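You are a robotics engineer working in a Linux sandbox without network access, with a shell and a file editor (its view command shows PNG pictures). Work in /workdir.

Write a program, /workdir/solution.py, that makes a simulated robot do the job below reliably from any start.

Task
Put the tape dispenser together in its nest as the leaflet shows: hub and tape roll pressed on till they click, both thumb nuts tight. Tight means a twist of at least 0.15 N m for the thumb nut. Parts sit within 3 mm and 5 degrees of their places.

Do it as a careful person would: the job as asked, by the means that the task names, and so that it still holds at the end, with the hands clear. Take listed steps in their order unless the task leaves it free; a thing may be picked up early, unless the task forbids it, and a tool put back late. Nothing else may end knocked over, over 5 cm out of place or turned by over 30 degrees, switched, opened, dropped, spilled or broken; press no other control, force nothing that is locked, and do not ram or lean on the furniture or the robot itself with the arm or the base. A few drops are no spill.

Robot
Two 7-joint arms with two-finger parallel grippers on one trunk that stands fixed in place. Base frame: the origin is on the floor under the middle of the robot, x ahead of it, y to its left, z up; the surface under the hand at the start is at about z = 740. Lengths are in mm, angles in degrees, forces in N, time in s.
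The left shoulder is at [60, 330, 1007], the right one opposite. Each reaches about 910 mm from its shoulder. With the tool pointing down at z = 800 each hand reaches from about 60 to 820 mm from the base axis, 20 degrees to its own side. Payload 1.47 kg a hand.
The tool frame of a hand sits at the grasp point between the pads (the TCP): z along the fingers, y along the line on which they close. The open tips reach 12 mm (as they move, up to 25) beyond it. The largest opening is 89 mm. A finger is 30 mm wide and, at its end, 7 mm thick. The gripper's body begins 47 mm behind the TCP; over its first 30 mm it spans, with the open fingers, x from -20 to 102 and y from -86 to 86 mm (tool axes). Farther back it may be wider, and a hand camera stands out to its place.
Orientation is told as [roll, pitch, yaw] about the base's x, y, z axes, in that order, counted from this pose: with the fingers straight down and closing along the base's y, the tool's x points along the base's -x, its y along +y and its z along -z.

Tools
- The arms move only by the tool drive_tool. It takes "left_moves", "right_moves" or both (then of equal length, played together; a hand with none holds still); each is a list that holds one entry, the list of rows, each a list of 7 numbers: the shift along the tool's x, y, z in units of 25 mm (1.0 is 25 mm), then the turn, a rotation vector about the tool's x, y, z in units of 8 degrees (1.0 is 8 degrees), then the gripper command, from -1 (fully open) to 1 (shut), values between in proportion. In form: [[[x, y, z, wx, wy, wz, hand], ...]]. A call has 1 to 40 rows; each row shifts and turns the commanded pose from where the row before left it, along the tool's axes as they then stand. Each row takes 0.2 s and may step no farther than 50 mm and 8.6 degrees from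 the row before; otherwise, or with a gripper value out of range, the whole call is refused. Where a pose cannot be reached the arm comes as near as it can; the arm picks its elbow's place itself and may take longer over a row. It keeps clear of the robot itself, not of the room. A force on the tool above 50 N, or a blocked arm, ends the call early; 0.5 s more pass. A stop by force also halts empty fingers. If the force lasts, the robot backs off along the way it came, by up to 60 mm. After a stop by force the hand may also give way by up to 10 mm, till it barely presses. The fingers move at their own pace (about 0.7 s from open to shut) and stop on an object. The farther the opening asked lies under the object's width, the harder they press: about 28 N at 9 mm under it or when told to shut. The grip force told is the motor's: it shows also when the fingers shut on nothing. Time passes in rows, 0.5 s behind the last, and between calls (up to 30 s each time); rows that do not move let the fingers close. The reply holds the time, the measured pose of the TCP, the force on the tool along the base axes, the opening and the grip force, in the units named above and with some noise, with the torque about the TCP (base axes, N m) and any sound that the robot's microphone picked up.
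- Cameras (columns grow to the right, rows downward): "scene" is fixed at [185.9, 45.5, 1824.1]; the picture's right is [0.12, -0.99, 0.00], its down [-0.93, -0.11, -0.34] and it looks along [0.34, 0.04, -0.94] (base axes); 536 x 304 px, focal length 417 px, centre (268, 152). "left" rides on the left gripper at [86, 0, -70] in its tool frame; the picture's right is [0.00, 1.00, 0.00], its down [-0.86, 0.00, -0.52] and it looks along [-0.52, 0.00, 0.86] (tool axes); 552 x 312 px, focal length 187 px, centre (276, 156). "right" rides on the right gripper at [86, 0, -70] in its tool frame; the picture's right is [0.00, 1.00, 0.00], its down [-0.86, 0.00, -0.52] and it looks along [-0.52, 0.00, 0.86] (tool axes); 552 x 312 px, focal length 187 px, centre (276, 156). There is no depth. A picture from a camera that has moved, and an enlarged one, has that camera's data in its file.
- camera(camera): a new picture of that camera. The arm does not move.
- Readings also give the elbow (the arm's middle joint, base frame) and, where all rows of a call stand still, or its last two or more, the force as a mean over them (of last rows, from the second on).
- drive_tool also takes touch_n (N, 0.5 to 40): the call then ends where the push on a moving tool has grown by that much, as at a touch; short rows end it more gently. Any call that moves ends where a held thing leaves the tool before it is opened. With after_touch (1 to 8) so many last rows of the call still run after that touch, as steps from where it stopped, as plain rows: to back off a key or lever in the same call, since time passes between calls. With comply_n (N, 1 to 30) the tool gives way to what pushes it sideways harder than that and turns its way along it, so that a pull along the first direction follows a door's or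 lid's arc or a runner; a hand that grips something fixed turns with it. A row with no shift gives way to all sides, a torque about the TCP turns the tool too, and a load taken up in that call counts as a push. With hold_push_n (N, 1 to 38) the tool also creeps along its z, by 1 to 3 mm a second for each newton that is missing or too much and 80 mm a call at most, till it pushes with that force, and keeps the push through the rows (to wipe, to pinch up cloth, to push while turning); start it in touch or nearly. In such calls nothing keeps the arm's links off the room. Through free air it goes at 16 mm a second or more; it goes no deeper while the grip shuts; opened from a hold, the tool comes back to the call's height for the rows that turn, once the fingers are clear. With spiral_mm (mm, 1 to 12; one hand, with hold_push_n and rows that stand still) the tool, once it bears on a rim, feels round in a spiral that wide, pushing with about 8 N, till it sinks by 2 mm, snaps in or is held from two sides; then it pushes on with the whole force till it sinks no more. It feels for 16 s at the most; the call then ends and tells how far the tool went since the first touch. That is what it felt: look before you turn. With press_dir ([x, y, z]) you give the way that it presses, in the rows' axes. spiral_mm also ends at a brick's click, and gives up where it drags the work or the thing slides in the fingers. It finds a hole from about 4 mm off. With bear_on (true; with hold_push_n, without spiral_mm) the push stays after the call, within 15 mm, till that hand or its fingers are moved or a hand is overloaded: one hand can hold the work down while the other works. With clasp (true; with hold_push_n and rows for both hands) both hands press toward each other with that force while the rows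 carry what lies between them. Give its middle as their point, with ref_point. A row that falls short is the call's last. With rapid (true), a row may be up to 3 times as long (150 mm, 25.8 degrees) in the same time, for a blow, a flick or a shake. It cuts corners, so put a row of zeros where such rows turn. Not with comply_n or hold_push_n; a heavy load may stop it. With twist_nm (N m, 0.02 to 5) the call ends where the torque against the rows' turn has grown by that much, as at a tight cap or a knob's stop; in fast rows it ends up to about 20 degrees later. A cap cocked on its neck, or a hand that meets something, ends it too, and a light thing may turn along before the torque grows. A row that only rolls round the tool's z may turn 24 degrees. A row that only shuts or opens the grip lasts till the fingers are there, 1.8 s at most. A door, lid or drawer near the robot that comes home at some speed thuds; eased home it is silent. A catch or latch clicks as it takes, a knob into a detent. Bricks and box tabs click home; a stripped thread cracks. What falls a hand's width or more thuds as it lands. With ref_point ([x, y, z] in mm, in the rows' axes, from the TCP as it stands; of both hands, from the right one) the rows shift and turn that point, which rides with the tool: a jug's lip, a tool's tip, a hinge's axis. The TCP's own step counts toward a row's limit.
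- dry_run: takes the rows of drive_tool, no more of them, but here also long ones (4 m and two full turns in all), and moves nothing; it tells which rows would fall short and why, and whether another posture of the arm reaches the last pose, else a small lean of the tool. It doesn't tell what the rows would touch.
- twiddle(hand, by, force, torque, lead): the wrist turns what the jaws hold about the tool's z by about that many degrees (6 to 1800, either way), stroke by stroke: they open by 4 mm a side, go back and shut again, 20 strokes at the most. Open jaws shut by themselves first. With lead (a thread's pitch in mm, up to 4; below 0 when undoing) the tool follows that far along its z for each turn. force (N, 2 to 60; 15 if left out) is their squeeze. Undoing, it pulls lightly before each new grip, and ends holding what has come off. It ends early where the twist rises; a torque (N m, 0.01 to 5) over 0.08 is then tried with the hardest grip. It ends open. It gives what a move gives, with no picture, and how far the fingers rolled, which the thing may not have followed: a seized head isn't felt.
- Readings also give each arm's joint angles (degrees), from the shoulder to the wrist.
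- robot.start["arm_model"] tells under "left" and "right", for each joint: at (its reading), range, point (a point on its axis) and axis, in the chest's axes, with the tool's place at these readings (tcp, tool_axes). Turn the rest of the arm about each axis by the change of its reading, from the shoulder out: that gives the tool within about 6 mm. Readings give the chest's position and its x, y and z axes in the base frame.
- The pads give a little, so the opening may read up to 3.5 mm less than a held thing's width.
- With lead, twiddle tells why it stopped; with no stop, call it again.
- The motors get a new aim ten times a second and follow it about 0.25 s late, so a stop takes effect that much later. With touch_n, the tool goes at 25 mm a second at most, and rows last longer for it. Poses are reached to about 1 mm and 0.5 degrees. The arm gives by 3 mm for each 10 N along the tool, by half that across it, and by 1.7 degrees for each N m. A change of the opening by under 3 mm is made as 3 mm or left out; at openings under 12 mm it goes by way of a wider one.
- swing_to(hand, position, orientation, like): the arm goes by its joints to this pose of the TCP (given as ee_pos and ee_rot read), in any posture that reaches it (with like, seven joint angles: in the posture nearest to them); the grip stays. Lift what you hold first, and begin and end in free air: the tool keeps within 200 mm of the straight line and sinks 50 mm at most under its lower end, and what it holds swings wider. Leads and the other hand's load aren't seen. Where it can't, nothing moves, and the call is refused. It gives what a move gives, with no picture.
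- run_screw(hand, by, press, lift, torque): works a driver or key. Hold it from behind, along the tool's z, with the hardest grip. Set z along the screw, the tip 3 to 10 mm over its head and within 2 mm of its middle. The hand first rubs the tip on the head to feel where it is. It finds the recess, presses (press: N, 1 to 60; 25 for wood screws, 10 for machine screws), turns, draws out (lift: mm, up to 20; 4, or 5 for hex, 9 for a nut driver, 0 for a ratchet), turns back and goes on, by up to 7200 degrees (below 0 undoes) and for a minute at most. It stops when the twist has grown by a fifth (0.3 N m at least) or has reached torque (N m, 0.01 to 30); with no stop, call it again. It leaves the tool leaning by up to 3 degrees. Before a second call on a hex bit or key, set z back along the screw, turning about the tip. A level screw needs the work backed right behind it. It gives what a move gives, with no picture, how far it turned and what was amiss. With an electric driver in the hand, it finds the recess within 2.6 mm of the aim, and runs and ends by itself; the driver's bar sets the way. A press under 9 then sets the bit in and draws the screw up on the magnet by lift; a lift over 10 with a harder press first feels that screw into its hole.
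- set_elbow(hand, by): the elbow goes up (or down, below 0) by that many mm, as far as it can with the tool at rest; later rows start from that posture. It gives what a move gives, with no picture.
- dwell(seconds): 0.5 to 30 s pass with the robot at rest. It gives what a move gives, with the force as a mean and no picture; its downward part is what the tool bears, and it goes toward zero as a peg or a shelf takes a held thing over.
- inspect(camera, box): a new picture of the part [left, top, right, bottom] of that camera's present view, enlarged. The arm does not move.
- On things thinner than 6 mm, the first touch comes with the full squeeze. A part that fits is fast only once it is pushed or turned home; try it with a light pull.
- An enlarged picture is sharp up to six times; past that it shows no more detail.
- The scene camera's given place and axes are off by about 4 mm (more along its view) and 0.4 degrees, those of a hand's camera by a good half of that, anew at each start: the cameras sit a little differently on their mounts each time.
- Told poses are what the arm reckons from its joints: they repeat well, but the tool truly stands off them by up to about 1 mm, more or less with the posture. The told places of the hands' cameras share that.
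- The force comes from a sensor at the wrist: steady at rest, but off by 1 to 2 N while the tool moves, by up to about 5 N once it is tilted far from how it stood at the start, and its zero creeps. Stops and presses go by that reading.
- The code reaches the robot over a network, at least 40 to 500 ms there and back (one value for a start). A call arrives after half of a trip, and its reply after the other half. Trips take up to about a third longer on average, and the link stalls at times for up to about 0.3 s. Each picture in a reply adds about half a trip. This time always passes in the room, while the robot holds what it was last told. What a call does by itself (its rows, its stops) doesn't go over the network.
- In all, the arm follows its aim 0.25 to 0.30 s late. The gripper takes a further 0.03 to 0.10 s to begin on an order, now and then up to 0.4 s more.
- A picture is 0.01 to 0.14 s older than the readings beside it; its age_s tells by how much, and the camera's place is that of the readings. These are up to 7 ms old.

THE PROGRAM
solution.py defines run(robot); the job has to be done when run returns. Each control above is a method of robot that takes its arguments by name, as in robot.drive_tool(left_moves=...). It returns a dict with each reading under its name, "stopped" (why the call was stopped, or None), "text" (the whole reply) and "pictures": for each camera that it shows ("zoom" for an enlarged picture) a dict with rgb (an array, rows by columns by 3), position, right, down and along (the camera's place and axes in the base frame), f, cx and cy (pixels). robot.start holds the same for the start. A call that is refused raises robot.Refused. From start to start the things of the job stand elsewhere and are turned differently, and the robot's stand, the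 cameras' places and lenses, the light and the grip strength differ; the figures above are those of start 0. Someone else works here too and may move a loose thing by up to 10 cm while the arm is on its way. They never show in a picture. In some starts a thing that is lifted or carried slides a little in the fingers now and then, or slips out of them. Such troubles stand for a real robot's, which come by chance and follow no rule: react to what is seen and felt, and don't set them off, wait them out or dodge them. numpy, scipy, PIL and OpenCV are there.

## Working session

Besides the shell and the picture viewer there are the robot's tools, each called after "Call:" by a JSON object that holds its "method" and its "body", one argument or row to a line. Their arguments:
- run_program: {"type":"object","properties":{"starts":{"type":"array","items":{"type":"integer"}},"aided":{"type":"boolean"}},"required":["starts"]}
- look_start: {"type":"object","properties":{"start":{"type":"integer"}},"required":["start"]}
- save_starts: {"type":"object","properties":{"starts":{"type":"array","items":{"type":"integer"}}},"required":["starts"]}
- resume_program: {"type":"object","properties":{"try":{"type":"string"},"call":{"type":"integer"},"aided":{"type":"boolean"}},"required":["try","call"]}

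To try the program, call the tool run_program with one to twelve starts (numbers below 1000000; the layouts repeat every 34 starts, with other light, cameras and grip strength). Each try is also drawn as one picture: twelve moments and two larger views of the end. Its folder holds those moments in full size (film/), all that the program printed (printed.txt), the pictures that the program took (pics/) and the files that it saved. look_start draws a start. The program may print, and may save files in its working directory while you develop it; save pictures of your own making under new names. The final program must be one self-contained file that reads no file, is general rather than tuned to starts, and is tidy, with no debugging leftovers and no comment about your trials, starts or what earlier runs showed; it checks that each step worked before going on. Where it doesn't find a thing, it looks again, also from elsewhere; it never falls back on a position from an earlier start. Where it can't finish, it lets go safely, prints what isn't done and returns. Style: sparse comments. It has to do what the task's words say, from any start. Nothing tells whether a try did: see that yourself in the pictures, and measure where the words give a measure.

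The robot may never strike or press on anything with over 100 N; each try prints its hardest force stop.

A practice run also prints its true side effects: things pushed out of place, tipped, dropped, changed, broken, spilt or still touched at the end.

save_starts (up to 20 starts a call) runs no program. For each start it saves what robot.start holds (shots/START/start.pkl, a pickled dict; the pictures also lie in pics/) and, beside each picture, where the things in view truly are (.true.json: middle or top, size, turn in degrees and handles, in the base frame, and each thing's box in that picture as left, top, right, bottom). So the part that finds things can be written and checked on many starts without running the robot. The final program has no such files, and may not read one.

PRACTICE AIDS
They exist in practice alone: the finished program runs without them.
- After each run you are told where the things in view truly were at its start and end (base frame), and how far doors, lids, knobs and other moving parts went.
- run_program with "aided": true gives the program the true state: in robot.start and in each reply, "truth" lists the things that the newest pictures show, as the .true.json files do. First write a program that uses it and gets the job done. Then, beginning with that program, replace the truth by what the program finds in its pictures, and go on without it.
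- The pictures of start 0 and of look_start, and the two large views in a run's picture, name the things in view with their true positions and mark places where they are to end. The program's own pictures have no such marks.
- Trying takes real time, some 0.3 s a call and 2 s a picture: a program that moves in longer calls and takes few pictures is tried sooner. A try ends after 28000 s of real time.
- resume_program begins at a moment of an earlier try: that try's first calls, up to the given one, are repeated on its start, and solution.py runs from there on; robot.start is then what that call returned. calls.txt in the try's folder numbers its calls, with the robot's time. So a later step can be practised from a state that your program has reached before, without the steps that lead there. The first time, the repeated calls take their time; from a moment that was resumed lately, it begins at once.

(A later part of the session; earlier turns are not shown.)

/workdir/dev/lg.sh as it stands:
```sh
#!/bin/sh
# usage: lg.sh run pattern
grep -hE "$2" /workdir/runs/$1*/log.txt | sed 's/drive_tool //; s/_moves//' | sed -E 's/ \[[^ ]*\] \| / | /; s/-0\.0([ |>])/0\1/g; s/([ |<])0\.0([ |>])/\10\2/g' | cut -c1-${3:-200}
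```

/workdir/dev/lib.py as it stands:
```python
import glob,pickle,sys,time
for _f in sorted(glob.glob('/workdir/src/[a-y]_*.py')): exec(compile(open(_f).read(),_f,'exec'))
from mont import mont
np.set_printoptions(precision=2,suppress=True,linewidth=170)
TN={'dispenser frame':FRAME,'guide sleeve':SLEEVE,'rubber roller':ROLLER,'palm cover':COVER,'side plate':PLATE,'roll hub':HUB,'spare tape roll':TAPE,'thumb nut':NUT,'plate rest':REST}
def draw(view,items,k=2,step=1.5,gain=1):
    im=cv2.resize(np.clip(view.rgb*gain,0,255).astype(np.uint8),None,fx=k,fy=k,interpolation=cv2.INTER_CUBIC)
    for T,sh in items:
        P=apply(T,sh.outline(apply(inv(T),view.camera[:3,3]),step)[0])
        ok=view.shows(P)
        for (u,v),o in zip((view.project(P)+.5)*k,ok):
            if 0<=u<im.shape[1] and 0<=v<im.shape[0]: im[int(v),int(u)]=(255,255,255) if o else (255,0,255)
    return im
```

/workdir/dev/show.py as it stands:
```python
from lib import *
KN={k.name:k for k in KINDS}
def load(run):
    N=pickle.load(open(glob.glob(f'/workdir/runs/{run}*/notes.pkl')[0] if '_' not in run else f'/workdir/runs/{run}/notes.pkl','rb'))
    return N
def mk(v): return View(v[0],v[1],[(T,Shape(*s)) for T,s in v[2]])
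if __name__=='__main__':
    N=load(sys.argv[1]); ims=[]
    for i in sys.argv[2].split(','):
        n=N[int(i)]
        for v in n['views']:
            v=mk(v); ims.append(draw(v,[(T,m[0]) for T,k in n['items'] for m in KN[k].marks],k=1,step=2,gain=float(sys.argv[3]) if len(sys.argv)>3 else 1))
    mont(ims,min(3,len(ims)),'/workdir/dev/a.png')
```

```bash
cd /workdir; dev/lg.sh 011 '^# [^s]|^# s[^pt]|heard|REFUS' 130 | grep -v closed; dev/lg.sh 011 '# stroke' | awk 'NR%6==1'
```

```text
# calibrated right [-4.27 -0.34 3.55 0.03 -0.07 0.03] <594.9 39.5 740.0|0 0 -90.2>
# calibrated left [0.35 1.32 2.19 -0.01 0.10 0.06] <594.8 39.7 740.0|0 0 -89.9>
# survey [780.00 -240.00 752.00] [996.00 184.00 1010.00] @0
# plan frame  4.10 left 51 0.00 23.90 <589.9 14.6 752.0|0 0 -89.9>
# sight frame <616.1 378.1 740.1|0 0 -178.2> <0.5 -0.3 0.1|0 0 -0.4> [0.87 0.91] @1
# in hand <0.3 0.4 0.2|0 -0.1 0> 0.85 5.90 @2
# frame <-0.1 -0.1 0|0 0 0> 0.94 @3
# in hand <0 -0.1 0.1|0.2 0.2 0.1> 0.87 5.90 @4
# down <-0.1 0.4 2.1|0.1 0.2 0.1> [-0.60 0.10 -0.80]
# confirm <-0.3 -0.1 0.5|0 0 -0.3> 0.89 @5
# plan hub  2.44 right 0 0.00 37.50 <589.6 15.1 759.7|0 0.0 44.8>
# sight hub <416.5 -13.4 740.0|0 0 45.0> <0.2 0.3 0|0 0 0.0> [0.98 0.97] @6
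# TROUBLE the fingers missed the hub
# search hub 400 0 @7
# plan hub  2.44 right 0 0.00 37.50 <589.6 15.1 759.7|0 0.0 44.8>
# sight hub <447.5 41.0 740.0|0 0 45.0> <0.2 0.4 0|0 0 0.0> [0.97 0.97] @8
# in hand <0.1 -0.4 0.1|0.1 0.2 0> 0.85 19.60 @9
# frame <0.2 0.1 0|0 0 -0.2> 0.84 @10
# in hand <0 0 0|0 0.1 0> 0.80 19.60 @11
# down <0.1 0.2 1.5|0.1 -0.2 -0.1> [-0.20 0.00 1.50]
# confirm <0.2 -0.2 1.8|0.1 0 0.0> 0.89 @12
# top 1.64
# pressed False 1.84
# TROUBLE the hub has not clicked
# top 1.54
155 right=4 -> t=227.5 [589.2,14.0,821.2] [0.1,1.9,-146.9] [0.3,0.0,0.3] [0.01,0.03,0.01] 0 | heard: snap / stops so far: 2, the h
# pressed True 1.24
# plan tape roll  7.09 right 0 0.00 33 <589.8 14.9 766.7|0 0 29.6>
# sight tape roll <410.1 -265.3 739.8|0 0.0 0> <-0.2 0.5 -0.2|0 0.0 0> [0.98 0.98] @13
# in hand <0.5 -0.7 -0.3|0.1 0.1 1.4> 0.94 13.70 @14
# frame <0.2 -0.3 0|0 0.0 -0.1> 0.87 @15
# in hand <0 0 0|0 0 0> 0.94 13.70 @16
# down <0.8 -0.5 6.4|-0.2 -0.3 0> [0.30 0.10 -0.90]
# confirm <-0.3 1.0 1.7|0 -0.1 0> 0.96 @17
# top 1.37
195 right=4 -> t=282.4 [587.1,14.1,817.6] [0.2,0.5,-146.7] [3.7,2.1,12.2] [-0.03,0.18,0.01] 91.3 | heard: snap / stops so far: 2, 
# pressed True 1.47
# plan guide sleeve  5.97 left 0 0.00 31 <544.9 69.1 757.7|0 0 -30.5>
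# sight guide sleeve <507.2 119.4 739.3|0 0 -30.0> <-1.1 0.2 -0.7|0 0 0> [0.86 0.77] @18
# in hand <0.3 0.2 -0.9|0.6 0.5 0> 0.89 12.90 @19
# frame <0 0.2 0|0 0.0 0> 0.73 @20
# in hand <0.1 0 -0.1|0.1 -0.1 0> 0.85 12.90 @21
# down <-0.7 -1.2 0.7|0 0.3 -0.2> [0.40 0.10 0.50]
# confirm <0.6 -1.1 0.5|0 0.0 0> 0.86 @22
# plan rubber roller  3.74 right 0 0.00 46 <557.4 93.0 757.7|0 0 74.5>
# sight rubber roller <458.6 165.4 740.0|0 0 45.0> <0.1 -1.1 0|0 0 0> [0.95 0.95] @23
# in hand <0.2 -0.4 0.3|0.2 0.7 0> 0.75 28.00 @24
# frame <-1.5 -1.5 0|0 0 -1.2> 0.77 @25
# in hand <0 0.0 0|0 0.0 0> 0.76 28.00 @26
# down <0.2 -0.3 64.5|0.1 0 0.0> [0.20 -0.40 -0.20]
# frame <1.6 1.4 0|0.0 0 1.0> 0.78 @27
# in hand <0 0.0 0|0 -0.1 0> 0.73 28.00 @28
# down <-1.0 0.5 0.4|0.1 -0.1 -0.2> [-0.80 0.80 3.10]
# confirm <1.0 -0.3 0.4|-0.1 -0.1 0> 0.73 @29
# plan palm cover  9.28 left 170 0.00 22.70 <627.5 14.0 767.7|0 0.0 -90.6>
# sight palm cover <586.8 253.9 739.9|0 0.0 -155.9> <0.4 0.7 -0.1|0 0 -0.3> [0.87 0.83] @30
# in hand <0.8 0.3 0.7|0.1 -0.1 -1.5> 0.81 4.80 @31
# frame <1.0 0.4 0|0.0 0 0.8> 0.79 @32
# in hand <0.1 0.1 -0.1|0.1 0.1 -0.1> 0.79 4.80 @33
# down <0 0.5 8.9|0 -0.2 -0.2> [0.90 0.70 0.90]
# confirm <-0.1 3.5 -0.2|0.2 0.1 5.2> 0.80 @34
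# plan side plate  3.84 right 64.70 0.00 30 <593.5 79.5 809.0|0 0.0 -89.9>
# sight side plate <680.5 -420.3 738.7|-0.9 0.1 -120.1> <-0.2 1.1 -4.9|-0.3 -0.3 0> [0.97 0.96] @35
# TROUBLE the right arm was stopped: stopped in row 6 (right hand): the held thing left the tool; the commanded pose is now the me
# search side plate 640 -400 @36
# plan side plate  3.87 right 64.70 0.00 30 <593.5 79.5 809.0|0 0.0 -89.9>
# sight side plate <675.3 -420.4 739.9|-0.2 -0.6 -123.9> <-0.3 -0.2 -1.0|-2.0 -3.6 0.1> [0.97 0.96] @37
# TROUBLE the right arm was stopped: stopped in row 11 (right hand): the held thing left the tool; the commanded pose is now the m
# search side plate 640 -200 @38
# plan side plate  3.83 right 64.70 0.00 30 <593.5 79.5 809.0|0 0.0 -89.9>
# sight side plate <641.7 -189.3 739.3|-0.6 -0.2 -97.2> <-0.3 -0.2 -1.2|-1.1 -2.3 0> [0.97 0.96] @39
# in hand <0.6 -0.7 3.2|-0.1 0.8 0.4> 0.87 12.00 @40
# frame <-1.1 0.1 0|0 0 -0.2> 0.84 @41
# in hand <0 0 0.2|-0.1 -0.1 0> 0.85 12.00 @42
# down <0 0.0 2.0|-0.3 0.1 0.1> [0.10 0.10 1.00]
# confirm <0.5 -0.2 0.3|0.1 0 -0.4> 0.78 @43
# plan thumb nut  2.67 right 0 0.00 41 <557.2 92.6 819.5|0 0 -0.1>
# sight thumb nut <744.9 -355.4 739.7|0 0 0> <0.3 1.0 -0.3|0 0 0> [0.82 0.79] @44
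# in hand <0.1 -0.4 -0.3|-0.1 -0.6 0> 0.83 22.70 @45
# frame <0.5 -1.4 0|0 0 0.1> 0.80 @46
# in hand <0 0 0|0.0 -0.1 0> 0.81 22.70 @47
# down <0.4 0.6 6.0|0.1 0 -0.1> [1.20 0.50 1.30]
# confirm <0 0.9 6.5|0 0 0> 0.84 @48
# nut 78 <-0.1 1.1 6.4|0 0 0> [0.83] @49
# ramp 74.30 [1.30 1.30 -1.10] [0.02 0.01 0.15] 22.40
# ramp 75.60 [0.80 0.90 -0.10] [-0.03 -0.03 0.35] 22.40
# plan thumb nut  2.65 right 0 0.00 41 <629.7 57.0 819.5|0 0 -15.0>
# sight thumb nut <616.0 -275.4 741.0|0 0 0> <0.7 0.1 1.0|0 0 0> [0.83 0.84] @50
# in hand <-0.1 -0.4 0.8|0 -0.3 0> 0.77 22.70 @51
# frame <-0.2 2.0 0|0 0 0.3> 0.82 @52
# in hand <0 0 0|0 -0.2 -0.1> 0.76 22.70 @53
# down <0.4 0.4 11.4|-0.4 0.4 0> [-0.20 -0.20 0.20]
# frame <0.4 1.6 0|0 0 0.2> 0.87 @54
# in hand <0 0 0.0|-0.1 0 0> 0.78 22.70 @55
# down <-0.7 -0.4 11.4|-0.3 0.3 0.3> [-0.10 0.70 0.00]
# confirm <0.3 -0.5 7.6|0 0 0> 0.81 @56
# nut 144 <-0.5 -0.9 7.9|0 0 0> [0.85] @57
# ramp 139.20 [-1.20 0.10 -0.20] [-0.09 0.00 0.05] 22.70
# ramp 140.70 [-1.20 0.00 -0.20] [-0.06 -0.03 0.06] 22.70
# ramp 142.20 [-1.10 -0.20 -0.20] [-0.03 -0.03 0.05] 22.70
# ramp 143.70 [-1.50 -0.80 -0.20] [-0.02 0.01 0.05] 22.70
# ramp 145.10 [-2.20 -0.70 0.20] [-0.08 0.07 0.05] 22.70
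# ramp 146.80 [-2.30 -0.80 0.30] [-0.03 0.08 0.06] 22.70
# ramp 148.20 [-1.30 -0.40 0.10] [-0.02 -0.01 0.06] 22.70
# ramp 149.90 [-2.30 -0.30 0.20] [-0.08 0.06 0.05] 22.70
# ramp 151.30 [-1.10 -0.30 -0.30] [-0.04 0.01 0.05] 22.70
# ramp 152.70 [-2.10 -0.60 -0.10] [-0.09 0.10 0.06] 22.70
# ramp 154.30 [-1.00 -0.80 -0.40] [-0.02 -0.02 0.08] 22.70
# ramp 155.90 [-0.80 -0.80 0.30] [-0.03 0.03 0.07] 22.70
# ramp 157.30 [-1.90 -0.90 0.40] [-0.06 0.07 0.08] 22.70
# ramp 158.70 [-1.40 0.60 0.10] [0.03 0.00 0.07] 22.70
# ramp 160.20 [-2.70 0.60 0.40] [-0.07 0.05 0.06] 22.70
# ramp 161.80 [-2.70 0.20 0.20] [-0.05 0.05 0.08] 22.70
# ramp 163.40 [-1.10 0.00 0.10] [0.00 0.03 0.07] 22.70
# ramp 164.80 [-0.80 -0.30 -0.10] [-0.02 0.03 0.07] 22.70
# ramp 166.20 [-2.30 -0.60 0.60] [-0.05 0.04 0.06] 22.70
# ramp 167.80 [-1.20 -0.40 -0.30] [-0.05 -0.04 0.08] 22.70
# ramp 169.20 [-2.20 -0.90 0.40] [-0.03 0.06 0.07] 22.70
# ramp 170.70 [-0.40 -0.60 -0.10] [0.00 0.07 0.10] 22.70
# ramp 172.10 [-2.30 -0.60 0.50] [-0.04 0.07 0.09] 22.70
# ramp 173.60 [-0.80 -0.40 0.00] [-0.01 0.04 0.09] 22.70
# ramp 175.30 [-1.20 -0.50 -0.10] [-0.03 0.00 0.08] 22.70
# cpu 20
# stroke 78.60 True [0.80 3.20 0.30] [-0.05 0.07 0.03] 22.70
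# stroke 547.10 True [-0.40 3.90 0.50] [0.03 0.04 0.03] 22.40
# stroke 1016.69 True [-0.80 4.20 0.30] [0.08 0.02 0.04] 22.70
# stroke 1486.89 True [-0.10 3.80 0.10] [0.01 0.13 0.04] 22.70
# stroke 1955.19 True [-0.30 3.10 0.20] [0.11 0.03 0.02] 22.40
# stroke 432.80 True [-2.60 0.40 0.90] [-0.18 0.22 0.02] 22.70
# stroke 1298.49 True [-2.60 0.00 1.20] [-0.07 0.07 0.03] 22.40
# stroke 2158.19 False [-1.60 -0.50 -0.40] [-0.08 0.03 -0.06] 22.70
```

```bash
cd /workdir; dev/lg.sh 011 '^(1(3[3-9]|4[01]|8[89]|9[0-5])) ' 150; echo; dev/lg.sh 011 '# stroke' | awk '$3>1900'; echo; awk '/sight side plate/{c++} c>=1&&c<3' runs/011*/log.txt | grep -E 'right_moves|truth side|closed' | sed 's/drive_tool //; s/_moves//' | sed -E 's/ \[[^ ]*\] \| / | /' | cut -c1-170 | head -40; cd dev; python show.py 011 14,20,25,27,32,41,46,52,54
```

```text
133 right=4 -> t=196.6 [589.6,14.3,821.2] [0.2,1.3,-146.9] [0.8,-0.2,21.6] [-0.07,0.17,0.01] 0 | 
134 right=4 -> t=198.6 [589.2,14.2,821.8] [0.2,1.4,-146.9] [-0.4,-0.3,2.3] [0.02,0.05,0.0] 0 | stops so far: 1, the hardest at 50 N / stopped in row 4
135 right=8 -> t=200.9 [589.8,14.0,863.3] [0.2,1.6,-146.8] [0.0,-0.1,0.0] [0.02,0.0,0.0] 0 | stops so far: 1, the hardest at 50 N
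136 right=1 -> t=202.4 [589.7,14.0,863.2] [0.2,1.5,-146.9] [0.1,0.0,0.0] [0.0,0.0,0.01] 88.8 | stops so far: 1, the hardest at 50 N
137 left=3 -> t=203.6 [380.0,450.2,1040.4] [0.0,0.2,-179.9] [0.3,0.0,0.0] [0.01,0.04,0.0] 88.8 | stops so far: 1, the hardest at 50 N
138 left=1 -> t=204.4 [380.0,450.2,1040.4] [0.0,0.2,-179.9] [0.2,0.0,-0.1] [0.0,0.02,0.0] 88.8 | stops so far: 1, the hardest at 50 N
139 right=3 -> t=205.7 [589.7,14.0,863.2] [0.2,1.5,-146.9] [0.1,0.0,0.0] [0.0,0.0,0.0] 88.8 | stops so far: 1, the hardest at 50 N
140 right=1 -> t=206.6 [589.7,14.0,863.2] [0.2,1.5,-146.9] [0.2,-0.1,0.0] [0.02,0.03,0.01] 88.8 | stops so far: 1, the hardest at 50 N
141 right=2 -> t=207.6 [589.9,14.3,851.7] [-0.1,-0.2,-146.9] [0.3,0.2,0.1] [-0.01,0.04,0.01] 88.8 | stops so far: 1, the hardest at 50 N
188 right=2 -> t=270.3 [589.8,14.0,846.9] [-0.3,0.2,-146.7] [0.4,0.1,0.4] [-0.02,0.05,0.01] 80.1 | stops so far: 2, the hardest at 50 N
189 right=2 -> t=271.4 [588.5,15.1,847.1] [0.1,0.0,-146.7] [0.2,0.2,0.3] [-0.02,0.03,0.01] 80.1 | stops so far: 2, the hardest at 50 N
190 right=11 touch_n=4 -> t=274.1 [589.0,14.9,824.5] [0.1,-0.1,-146.7] [0.4,0.0,1.0] [0.01,0.09,0.0] 80.1 | stops so far: 2, the hardest at 50 N / TOU
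191 right=4 -> t=275.6 [588.8,14.9,824.3] [0.1,0.2,-146.7] [0.2,0.3,5.1] [-0.04,0.13,0.01] 80.4 | stops so far: 2, the hardest at 50 N
192 right=4 -> t=277.6 [588.7,14.8,825.5] [0.1,0.4,-146.8] [-0.7,-0.7,10.4] [-0.07,0.21,0.01] 77.3 | stops so far: 2, the hardest at 50 N
193 right=4 -> t=279.0 [588.3,14.7,825.1] [0.1,0.7,-146.8] [0.5,-0.2,14.3] [-0.07,0.2,0.0] 78.1 | stops so far: 2, the hardest at 50 N
194 right=4 -> t=280.4 [588.3,14.4,824.4] [0.0,0.9,-146.7] [-1.0,-0.1,18.2] [-0.06,0.19,-0.01] 78.7 | stops so far: 2, the hardest at 50 N
195 right=4 -> t=282.4 [587.1,14.1,817.6] [0.2,0.5,-146.7] [3.7,2.1,12.2] [-0.03,0.18,0.01] 91.3 | heard: snap / stops so far: 2, the hardest at 50 N

# stroke 1955.19 True [-0.30 3.10 0.20] [0.11 0.03 0.02] 22.40
# stroke 2033.09 True [-0.40 4.40 -0.10] [0.06 0.11 0.03] 22.70
# stroke 2111.19 True [-0.40 3.60 0.00] [0.02 0.04 0.03] 22.70
# stroke 2184.69 False [-1.00 1.60 0.10] [-0.13 0.15 -0.13] 22.40
# stroke 2019.99 True [-2.20 1.30 -0.30] [-0.10 0.06 0.03] 22.40
# stroke 2158.19 False [-1.60 -0.50 -0.40] [-0.08 0.03 -0.06] 22.70

286 right=5 -> t=414.6 [684.0,-417.8,783.6] [0.1,-1.0,124.6] [0.3,0.3,0.2] [-0.05,0.03,0.01] 30.0 | stops so far: 2, the hardest at 50 N
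287 right=2 -> t=415.6 [683.9,-417.8,783.3] [0.1,-1.0,124.6] [0.3,0.4,0.1] [-0.07,0.04,0.01] 30.0 | stops so far: 2, the hardest at 50 N
288 right=2 -> t=416.7 [683.4,-418.7,784.8] [0.1,-1.0,124.6] [0.3,0.0,0.2] [-0.01,0.05,0.0] 30.0 | stops so far: 2, the hardest at 50 N
289 right=2 -> t=417.7 [682.3,-418.0,784.9] [0.3,-0.6,124.6] [0.2,0.6,0.0] [-0.1,0.03,0.01] 30.0 | stops so far: 2, the hardest at 50 N
290 right=6 touch_n=4.00 -> t=419.6 [682.3,-417.8,768.5] [0.3,-0.6,124.6] [-0.2,0.1,0.2] [-0.03,-0.03,0.01] 30.0 | stops so far: 2, the hardest at 50 N
291 right=1 -> t=420.6 [682.5,-417.8,769.0] [0.3,-0.6,124.6] [0.4,-0.3,1.1] [0.07,0.02,0.0] 12.0 | stops so far: 2, the hardest at 50 N
# closed 12.00 <0.5 0.0 0.4|0.1 -0.3 0.0>
292 right=5 -> t=422.3 [683.1,-417.9,780.2] [0.3,-0.6,124.6] [0.1,0.0,-0.1] [0.01,0.01,0.0] 12.0 | stops so far: 2, the hardest at 50 N
  truth side plate (681.0, -420.0, 758.0) tilt 0 yaw -120.0
293 right=18 -> t=424.2 [672.5,-360.5,870.4] [0.1,-0.6,128.0] [0.5,0.3,-0.1] [-0.04,0.07,0.01] 0.0 | stops so far: 2, the hardest at 50 N / stopped in row 6 (right hand):
  truth side plate (676.0, -420.0, 746.0) tilt 0 yaw -124.0
296 right=1 -> t=427.4 [672.5,-360.8,870.4] [0.1,-0.6,127.9] [0.4,0.1,-0.1] [-0.03,0.06,0.0] 8.1 | stops so far: 2, the hardest at 50 N
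297 right=3 -> t=428.6 [672.5,-360.8,870.4] [0.1,-0.6,127.9] [0.4,0.0,-0.1] [-0.01,0.06,0.0] 8.1 | stops so far: 2, the hardest at 50 N
298 right=1 -> t=430.3 [672.5,-360.8,870.4] [0.1,-0.6,127.9] [0.4,0.3,-0.1] [-0.05,0.05,0.0] 88.8 | stops so far: 2, the hardest at 50 N
299 right=10 -> t=432.9 [574.0,-400.2,978.5] [-0.1,15.0,179.9] [0.7,0.6,0.4] [-0.11,0.11,-0.02] 88.8 | stops so far: 2, the hardest at 50 N
301 right=10 -> t=436.0 [645.1,-367.7,855.4] [-3.5,0.2,120.9] [0.6,0.3,0.1] [-0.05,0.08,0.0] 88.8 | stops so far: 2, the hardest at 50 N
303 right=4 -> t=437.6 [675.3,-419.3,854.9] [-3.5,0.2,120.9] [0.3,0.4,0.3] [-0.08,0.05,0.0] 88.8 | stops so far: 2, the hardest at 50 N
306 right=5 -> t=439.9 [677.2,-417.8,785.8] [0.3,0.0,121.0] [0.4,0.2,0.1] [-0.04,0.05,0.01] 30.0 | stops so far: 2, the hardest at 50 N
307 right=2 -> t=440.9 [677.2,-417.8,786.0] [0.3,0.0,121.0] [0.4,0.1,0.2] [-0.02,0.05,0.02] 30.0 | stops so far: 2, the hardest at 50 N
308 right=2 -> t=442.0 [678.3,-417.7,786.1] [0.9,0.3,120.4] [0.3,0.0,0.3] [0.0,0.03,0.01] 30.0 | stops so far: 2, the hardest at 50 N
309 right=2 -> t=443.0 [678.3,-417.8,784.8] [0.7,-0.2,121.0] [0.1,0.1,0.2] [-0.03,0.01,0.01] 30.0 | stops so far: 2, the hardest at 50 N
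310 right=6 touch_n=4.00 -> t=444.9 [677.9,-417.9,769.0] [0.7,-0.2,120.9] [0.5,0.2,0.5] [-0.03,0.07,0.01] 30.0 | stops so far: 2, the hardest at 50 N
311 right=1 -> t=446.1 [677.9,-417.8,769.2] [0.7,-0.2,120.9] [0.5,0.0,0.5] [-0.01,0.07,0.02] 12.0 | stops so far: 2, the hardest at 50 N
# closed 12.00 <0.1 0.3 -0.6|0.1 0.3 0.1>
312 right=5 -> t=447.7 [677.5,-417.8,781.2] [0.7,-0.1,120.9] [0.0,0.2,-0.1] [-0.03,-0.01,0.01] 12.0 | stops so far: 2, the hardest at 50 N
  truth side plate (676.0, -420.0, 759.0) tilt 0 yaw -124.0
313 right=18 -> t=450.7 [630.4,-139.5,869.5] [0.4,-0.1,139.9] [0.5,0.5,0.0] [-0.07,0.06,0.0] 0.0 | stops so far: 2, the hardest at 50 N / stopped in row 11 (right hand): 
  truth side plate (642.0, -189.0, 746.0) tilt 0 yaw -97.0
316 right=1 -> t=453.8 [630.4,-139.7,869.5] [0.4,-0.1,139.7] [0.5,0.2,0.2] [-0.02,0.06,0.01] 8.1 | stops so far: 2, the hardest at 50 N
317 right=3 -> t=455.1 [630.4,-139.7,869.5] [0.4,-0.1,139.7] [0.5,0.1,0.0] [-0.01,0.06,0.0] 8.1 | stops so far: 2, the hardest at 50 N
318 right=1 -> t=456.5 [630.3,-139.6,869.4] [0.4,-0.1,139.7] [0.3,0.1,0.1] [-0.02,0.05,0.0] 88.5 | stops so far: 2, the hardest at 50 N
319 right=8 -> t=458.8 [573.8,-200.7,978.9] [0.0,15.1,-179.7] [0.8,0.5,0.3] [-0.09,0.13,-0.02] 88.5 | stops so far: 2, the hardest at 50 N
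321 right=7 -> t=461.3 [590.9,-155.9,854.0] [-2.2,-0.5,147.8] [0.1,0.2,0.1] [-0.04,0.01,0.0] 88.5 | stops so far: 2, the hardest at 50 N
323 right=4 -> t=462.9 [641.6,-188.2,854.1] [-2.2,-0.5,147.8] [0.2,0.1,0.0] [-0.03,0.02,0.0] 88.5 | stops so far: 2, the hardest at 50 N
```

View /workdir/dev/a.png

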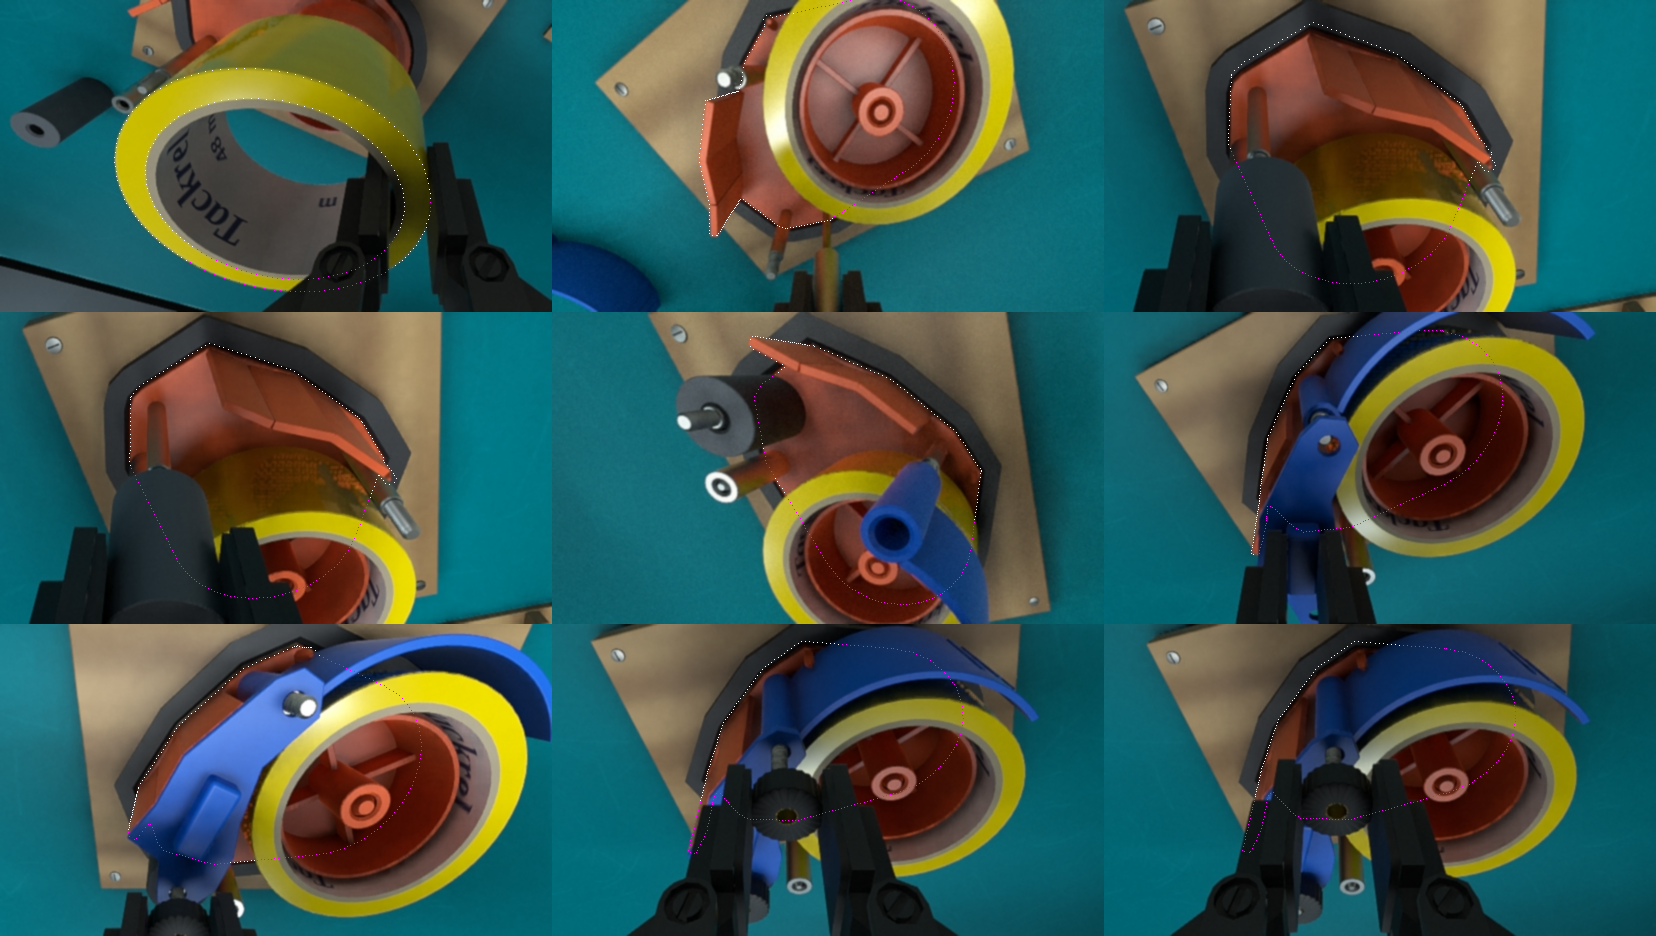

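```bash
cd /workdir && ls && cat build.sh && wc -l src/* && cat src/a_geo.py src/b_parts.py
```

```text
build.sh
dev
pics
runs
shots
solution.py
src
start0
#!/bin/sh
cd /workdir && cat src/[a-z]_*.py > solution.py && python -c "import solution"
  175 src/a_geo.py
   78 src/b_parts.py
  248 src/c_vision.py
  195 src/d_arm.py
  486 src/e_job.py
   47 src/z_dev.py
 1229 total
from collections import namedtuple
from functools import cached_property
from itertools import groupby, product

import cv2
import numpy as np
from scipy.optimize import least_squares
from scipy.spatial.transform import Rotation

UP = np.array([0.0, 0.0, 1.0])


# ---------------------------------------------------------------- geometry

def turn(vector):
    """Rotation matrix of a rotation vector in degrees."""
    return cv2.Rodrigues(np.radians(np.asarray(vector, float)))[0]


def turn_vector(R):
    return np.degrees(Rotation.from_matrix(R).as_rotvec())


def pose(p=(0, 0, 0), R=None):
    T = np.eye(4)
    T[:3, 3] = p
    if R is not None:
        T[:3, :3] = R
    return T


def flat_pose(x, y, z, yaw=0.0):
    return pose((x, y, z), turn((0, 0, yaw)))


def inv(T):
    return pose(-T[:3, :3].T @ T[:3, 3], T[:3, :3].T)


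def apply(T, P):
    return np.asarray(P, float) @ T[:3, :3].T + T[:3, 3]


def small_move(x):
    return pose(x[:3], turn(x[3:6]))


def raised(T, dz):
    return pose((0, 0, dz)) @ T


def same(A, B):
    return np.allclose(A[:3, 3], B[:3, 3], atol=2) and np.allclose(A[:3, :3], B[:3, :3], atol=0.01)


def unit(v):
    return v / np.maximum(np.linalg.norm(v, axis=-1, keepdims=True), 1e-9)


def wrap(angle):
    return (angle + 180) % 360 - 180


def heading(v):
    return np.degrees(np.arctan2(v[1], v[0]))


def lean(T):
    return np.degrees(np.arccos(np.clip(T[2, 2], -1, 1)))


def arc(r, a0, a1, n, at=(0, 0)):
    a = np.radians(np.linspace(a0, a1, n))
    return np.c_[at[0] + r * np.cos(a), at[1] + r * np.sin(a)]


def circle(r, at=(0, 0), n=32):
    return arc(r * (1 + 3.3 / n ** 2), 0, 360, n + 1, at)[:-1]


def box(x0, x1, y0, y1):
    return np.array([[x0, y0], [x1, y0], [x1, y1], [x0, y1]], float)


def grown(loop, by):
    d = unit(np.roll(loop, -1, 0) - loop)
    n = np.c_[d[:, 1], -d[:, 0]]
    m = np.roll(n, 1, 0)
    return loop + by * (n + m) / (1 + (n * m).sum(1))[:, None]


class Shape:
    """A union of upright prisms, each (bottom, top, outline, *holes), all loops counter-clockwise."""

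    def __init__(self, *prisms):
        self.source = prisms
        self.prisms = []
        for z0, z1, outline, *holes in prisms:
            loops = [np.asarray(outline, float)] + [np.asarray(h, float)[::-1] for h in holes]
            a, b, before = (np.vstack([np.roll(loop, k, 0) for loop in loops]) for k in (0, -1, 1))
            self.prisms.append((z0, z1, a, b, before))
        self.corners = np.vstack([np.c_[p, np.full(len(p), z)] for z0, z1, a, b, _ in self.prisms
                                  for p, z in ((a, z0), (b, z0), (a, z1), (b, z1))])

    def __add__(self, other):
        return Shape(*self.source, *other.source)

    def hit(self, eye, P, reach):
        """Whether the rays from eye to P, followed to `reach` times their length, meet the shape."""
        D = P - eye
        dz = np.where(np.abs(D[:, 2]) < 1e-9, 1e-9, D[:, 2])
        out = np.zeros(len(P), bool)
        for z0, z1, a, b, _ in self.prisms:
            ta, tb = (z0 - eye[2]) / dz, (z1 - eye[2]) / dz
            t0, t1 = np.maximum(np.minimum(ta, tb), 0), np.minimum(np.maximum(ta, tb), reach)
            k = np.flatnonzero((t1 > t0) & ~out)
            d = D[k, :2]
            across = np.c_[-d[:, 1], d[:, 0]]
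            A, B = a - eye[:2], b - eye[:2]
            sa, sb = across @ A.T, across @ B.T
            i, j = np.nonzero((sa > 0) != (sb > 0))
            w = (sa[i, j] / (sa[i, j] - sb[i, j]))[:, None]
            t = ((A[j] * (1 - w) + B[j] * w) * d[i]).sum(1) / (d[i] ** 2).sum(1)
            early = np.bincount(i, t <= t0[k][i], len(k))
            within = np.bincount(i, (t > t0[k][i]) & (t < t1[k][i]), len(k))
            out[k] = (early % 2 == 1) | (within > 0)
        return out

    def outline(self, eye, step):
        """Points of the outline as seen from eye, with the outward direction and the tangent at each."""
        first, second, base = [], [], 0
        for z0, z1, a, b, before in self.prisms:
            n = len(a)
            to_eye = eye[:2] - a
            front, front_before = (to_eye[:, 0] * d[:, 1] > to_eye[:, 1] * d[:, 0] for d in (b - a, a - before))
            for keep, i, j in ((front != (eye[2] < z0), 0, 1), (front != (eye[2] > z1), 2, 3),
                               (front != front_before, 0, 2)):
                k = base + np.flatnonzero(keep)
                first.append(k + i * n)
                second.append(k + j * n)
            base += 4 * n
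        i, j = np.concatenate(first), np.concatenate(second)
        length = np.linalg.norm(self.corners[j] - self.corners[i], axis=1)
        ends = np.cumsum(length)
        s = np.arange(step / 2, ends[-1], step)
        k = np.searchsorted(ends, s)
        i, j, t = i[k], j[k], (1 - (ends[k] - s) / length[k])[:, None]
        along = self.corners[j] - self.corners[i]
        P = self.corners[i] + t * along
        N = unit(np.cross(along, P - eye))
        N[self.hit(eye, P + 0.05 * N, 9)] *= -1
        keep = ~(self.hit(eye, P + 0.05 * N, 9) | self.hit(eye, P + 0.8 * N, 9))
        return P[keep], N[keep], unit(along[keep])

    def paint(self, canvas, pixels):
        """Fill the shape's picture, given the pixel of each of its corners."""
        pixels = np.round(pixels * 16).astype(np.int32)
        for _, _, *loops in self.source:
            ends = np.cumsum([len(loop) for loop in loops])
            own, pixels = pixels[:4 * ends[-1]].reshape(4, -1, 2), pixels[4 * ends[-1]:]
            cv2.fillPoly(canvas, np.split(own[2], ends[:-1]), 1, shift=4)
            for side in own[[0, 1, 3, 2]].transpose(1, 0, 2).copy():
                cv2.fillConvexPoly(canvas, side, 1, shift=4)

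    @cached_property
    def points(self):
        """Points spread over the walls and tops."""
        out = []
        for z0, z1, a, b, _ in self.prisms:
            rim = np.vstack([np.linspace(p, q, int(np.hypot(*(q - p)) / 3) + 1, False) for p, q in zip(a, b)])
            out += [np.c_[rim, np.full(len(rim), z)] for z in np.linspace(z1, z0, int((z1 - z0) / 10) + 2)]
            (x0, y0), (x1, y1) = a.min(0), a.max(0)
            grid = np.mgrid[x0:x1:5, y0:y1:5, z1:z1 + 0.5].reshape(3, -1).T
            out.append(grid[self.hit(UP * 1e4, grid - 0.01 * UP, 1)])
        return np.vstack(out)


# ---------------------------------------------------------------- the dispenser

TABLE_Z = 740.0
STUD_A, STUD_B, PIN, STOP_PIN = (-78, -33), (-43, 41), (-54, -45), (-26, 55)
STUD_TOP = 73
FRAME_OUTLINE = np.vstack([[(15.9, 43.2), (-26.25, 58.6), (-48.2, 49.9), (-77.4, 25.2), (-98.2, -5.5), (-88.5, -37.0),
                            (-84.75, -42.6), (-55.1, -52.1), (8.1, -45.2)], arc(46.1, -66, 58, 11)])
FRAME_WALL = [(-95.5, -8.2), (-85.3, 4.5), (-75.5, 22.75), (-56.3, 38.7),
              (-59.0, 41.0), (-77.3, 24.7), (-87.2, 7.1), (-98.4, -6.0)]
PLATE_OUTLINE = np.array([(-31.93, -9.87), (-19.99, -19.85), (-20.91, -41.12), (-16.12, -46.01), (-8.27, -45.99),
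                          (3.83, -35.99), (9.8, -20.15), (10.87, -3.51), (16.08, 17.74), (32.07, 33.74), (31.11, 43.53),
                          (24.46, 47.45), (16.5, 44.53), (-10.99, 21.17), (-21.25, 2.77)]) / 1.013
PLATE_HOLES = ((-12.0, -36.7), (23.0, 37.3))
COVER_AXIS, COVER_EYE = (0, -38), (-43, 3)
FRAME_IN_NEST = flat_pose(25.07, -4.91, 12)


def tube(z0, z1, outer, inner, at=(0, 0)):
    return z0, z1, circle(outer, at), circle(inner, at)


def face(z, *loops):
    return Shape((z - 0.1, z, *loops))


LIGHT, DARK, PLAIN = 1, -1, 0


class Kind:
    """A kind of thing. `body` is its bulk and `patch` what shows in its colour. `marks` are the outlines that
    fix its pose, each with what lies inside it: a colour, or LIGHT, DARK or PLAIN for a bare edge."""

    def __init__(self, name, colour, body, marks=None, patch=None, turns=0):
        self.name, self.colour, self.body, self.turns = name, colour, body, turns
        self.patch = patch or body
        self.marks = marks or [(self.patch, colour)]
        low, high = body.corners.min(0), body.corners.max(0)
        self.middle, self.height = (low + high) / 2, high[2]
        self.radius = np.linalg.norm(body.corners - self.middle, axis=1).max()


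BOARD = box(-99.9, 99.9, -79.9, 79.9)
RIM = [grown(FRAME_OUTLINE, by) + FRAME_IN_NEST[:2, 3] for by in (11.1, 0.7)]
NEST = Kind("nest", "wood", Shape((0, 12, BOARD), (12, 17, *RIM)), turns=360,
            marks=[(face(12, BOARD), "wood")], patch=face(12, BOARD, RIM[0]) + face(12, RIM[1]))
REST = Kind("plate rest", "wood", turns=180,
            body=Shape((0, 4, box(-30, 30, -45, 45)), (4, 14, box(-30, 30, -26, -18)), (4, 14, box(-30, 30, 18, 26))))

FRAME_PLASTIC = Shape((5, 57, FRAME_WALL), (5, 41, circle(5, n=12)), (5, 20, circle(2.5, STOP_PIN, 8)))
FRAME_STEEL = Shape((5, 55, circle(2.5, PIN, 12)),
                    *[(5, z, circle(r, at, 12)) for at in (STUD_A, STUD_B) for z, r in ((57, 4), (STUD_TOP, 3))])
FRAME = Kind("frame", "orange", Shape((0, 5, FRAME_OUTLINE)) + FRAME_PLASTIC + FRAME_STEEL, turns=360,
             patch=Shape((0, 5, FRAME_OUTLINE)) + FRAME_PLASTIC)
NESTED_FRAME_MARKS = [(face(5, FRAME_OUTLINE) + FRAME_PLASTIC, "orange")]

HUB_STEPS = ((0, 2, 42.1), (2, 32, 37.3), (32, 35, 36.5), (35, 38, 35.7))
HUB = Kind("hub", "orange", Shape(*[tube(*step, 34) for step in HUB_STEPS], (0, 38, circle(10))),
           marks=[(Shape(*[(z0, z1, circle(r)) for z0, z1, r in HUB_STEPS]), "orange"), (face(38, circle(33.95)), DARK),
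                  (face(37.8, circle(9.85)), LIGHT), (face(36.9, circle(5.15)), DARK)])
TAPE = Kind("tape roll", "yellow", Shape(tube(0, 48, 49.4, 38)), patch=face(48, circle(49.2), circle(40.7)),
            marks=[(face(48, circle(49.2)), PLAIN), (face(48, circle(40.7)), PLAIN)])
SLEEVE = Kind("guide sleeve", "grey", Shape((0, 50, circle(6.5))), patch=face(50, circle(7)),
              marks=[(Shape((0.5, 49.5, circle(6.45))), PLAIN), (face(50, circle(6.15)), LIGHT),
                     (face(50, circle(3.93)), DARK)])
ROLLER = Kind("rubber roller", "grey", Shape((0, 50, circle(14))),
              marks=[(Shape((0.4, 49.7, circle(13.95))), PLAIN), (face(48.8, circle(4.32)), DARK)])
COVER_WALL = np.vstack([arc(56, 23.5, 130.7, 20, COVER_AXIS), arc(53.2, 130.7, 23.5, 20, COVER_AXIS)])
COVER = Kind("palm cover", "blue", Shape((0, 50, COVER_WALL), (0, 50, circle(7.35, COVER_EYE))), turns=360)
RIB_MIDDLE, RIB_HEADING = (-3.0, 0.5), 64.7
RIB = apply(flat_pose(*RIB_MIDDLE, 0, RIB_HEADING), np.c_[box(-15, 15, -6, 6), np.zeros(4)])[:, :2]
PLATE = Kind("side plate", "blue", Shape((0, 4, PLATE_OUTLINE), (4, 13, RIB)), turns=360,
             marks=[(face(4, PLATE_OUTLINE) + Shape((4, 13, RIB)), "blue"),
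                    (Shape(*[(3.7, 3.8, circle(3.6, hole)) for hole in PLATE_HOLES]), PLAIN)])
NUT = Kind("thumb nut", "grey", Shape((0, 12, circle(11.5))),
           marks=[(Shape((2.2, 11.4, circle(11.4))), PLAIN), (face(12, circle(3.2)), DARK)])
KINDS = (NEST, REST, FRAME, HUB, TAPE, SLEEVE, ROLLER, COVER, PLATE, NUT)
```

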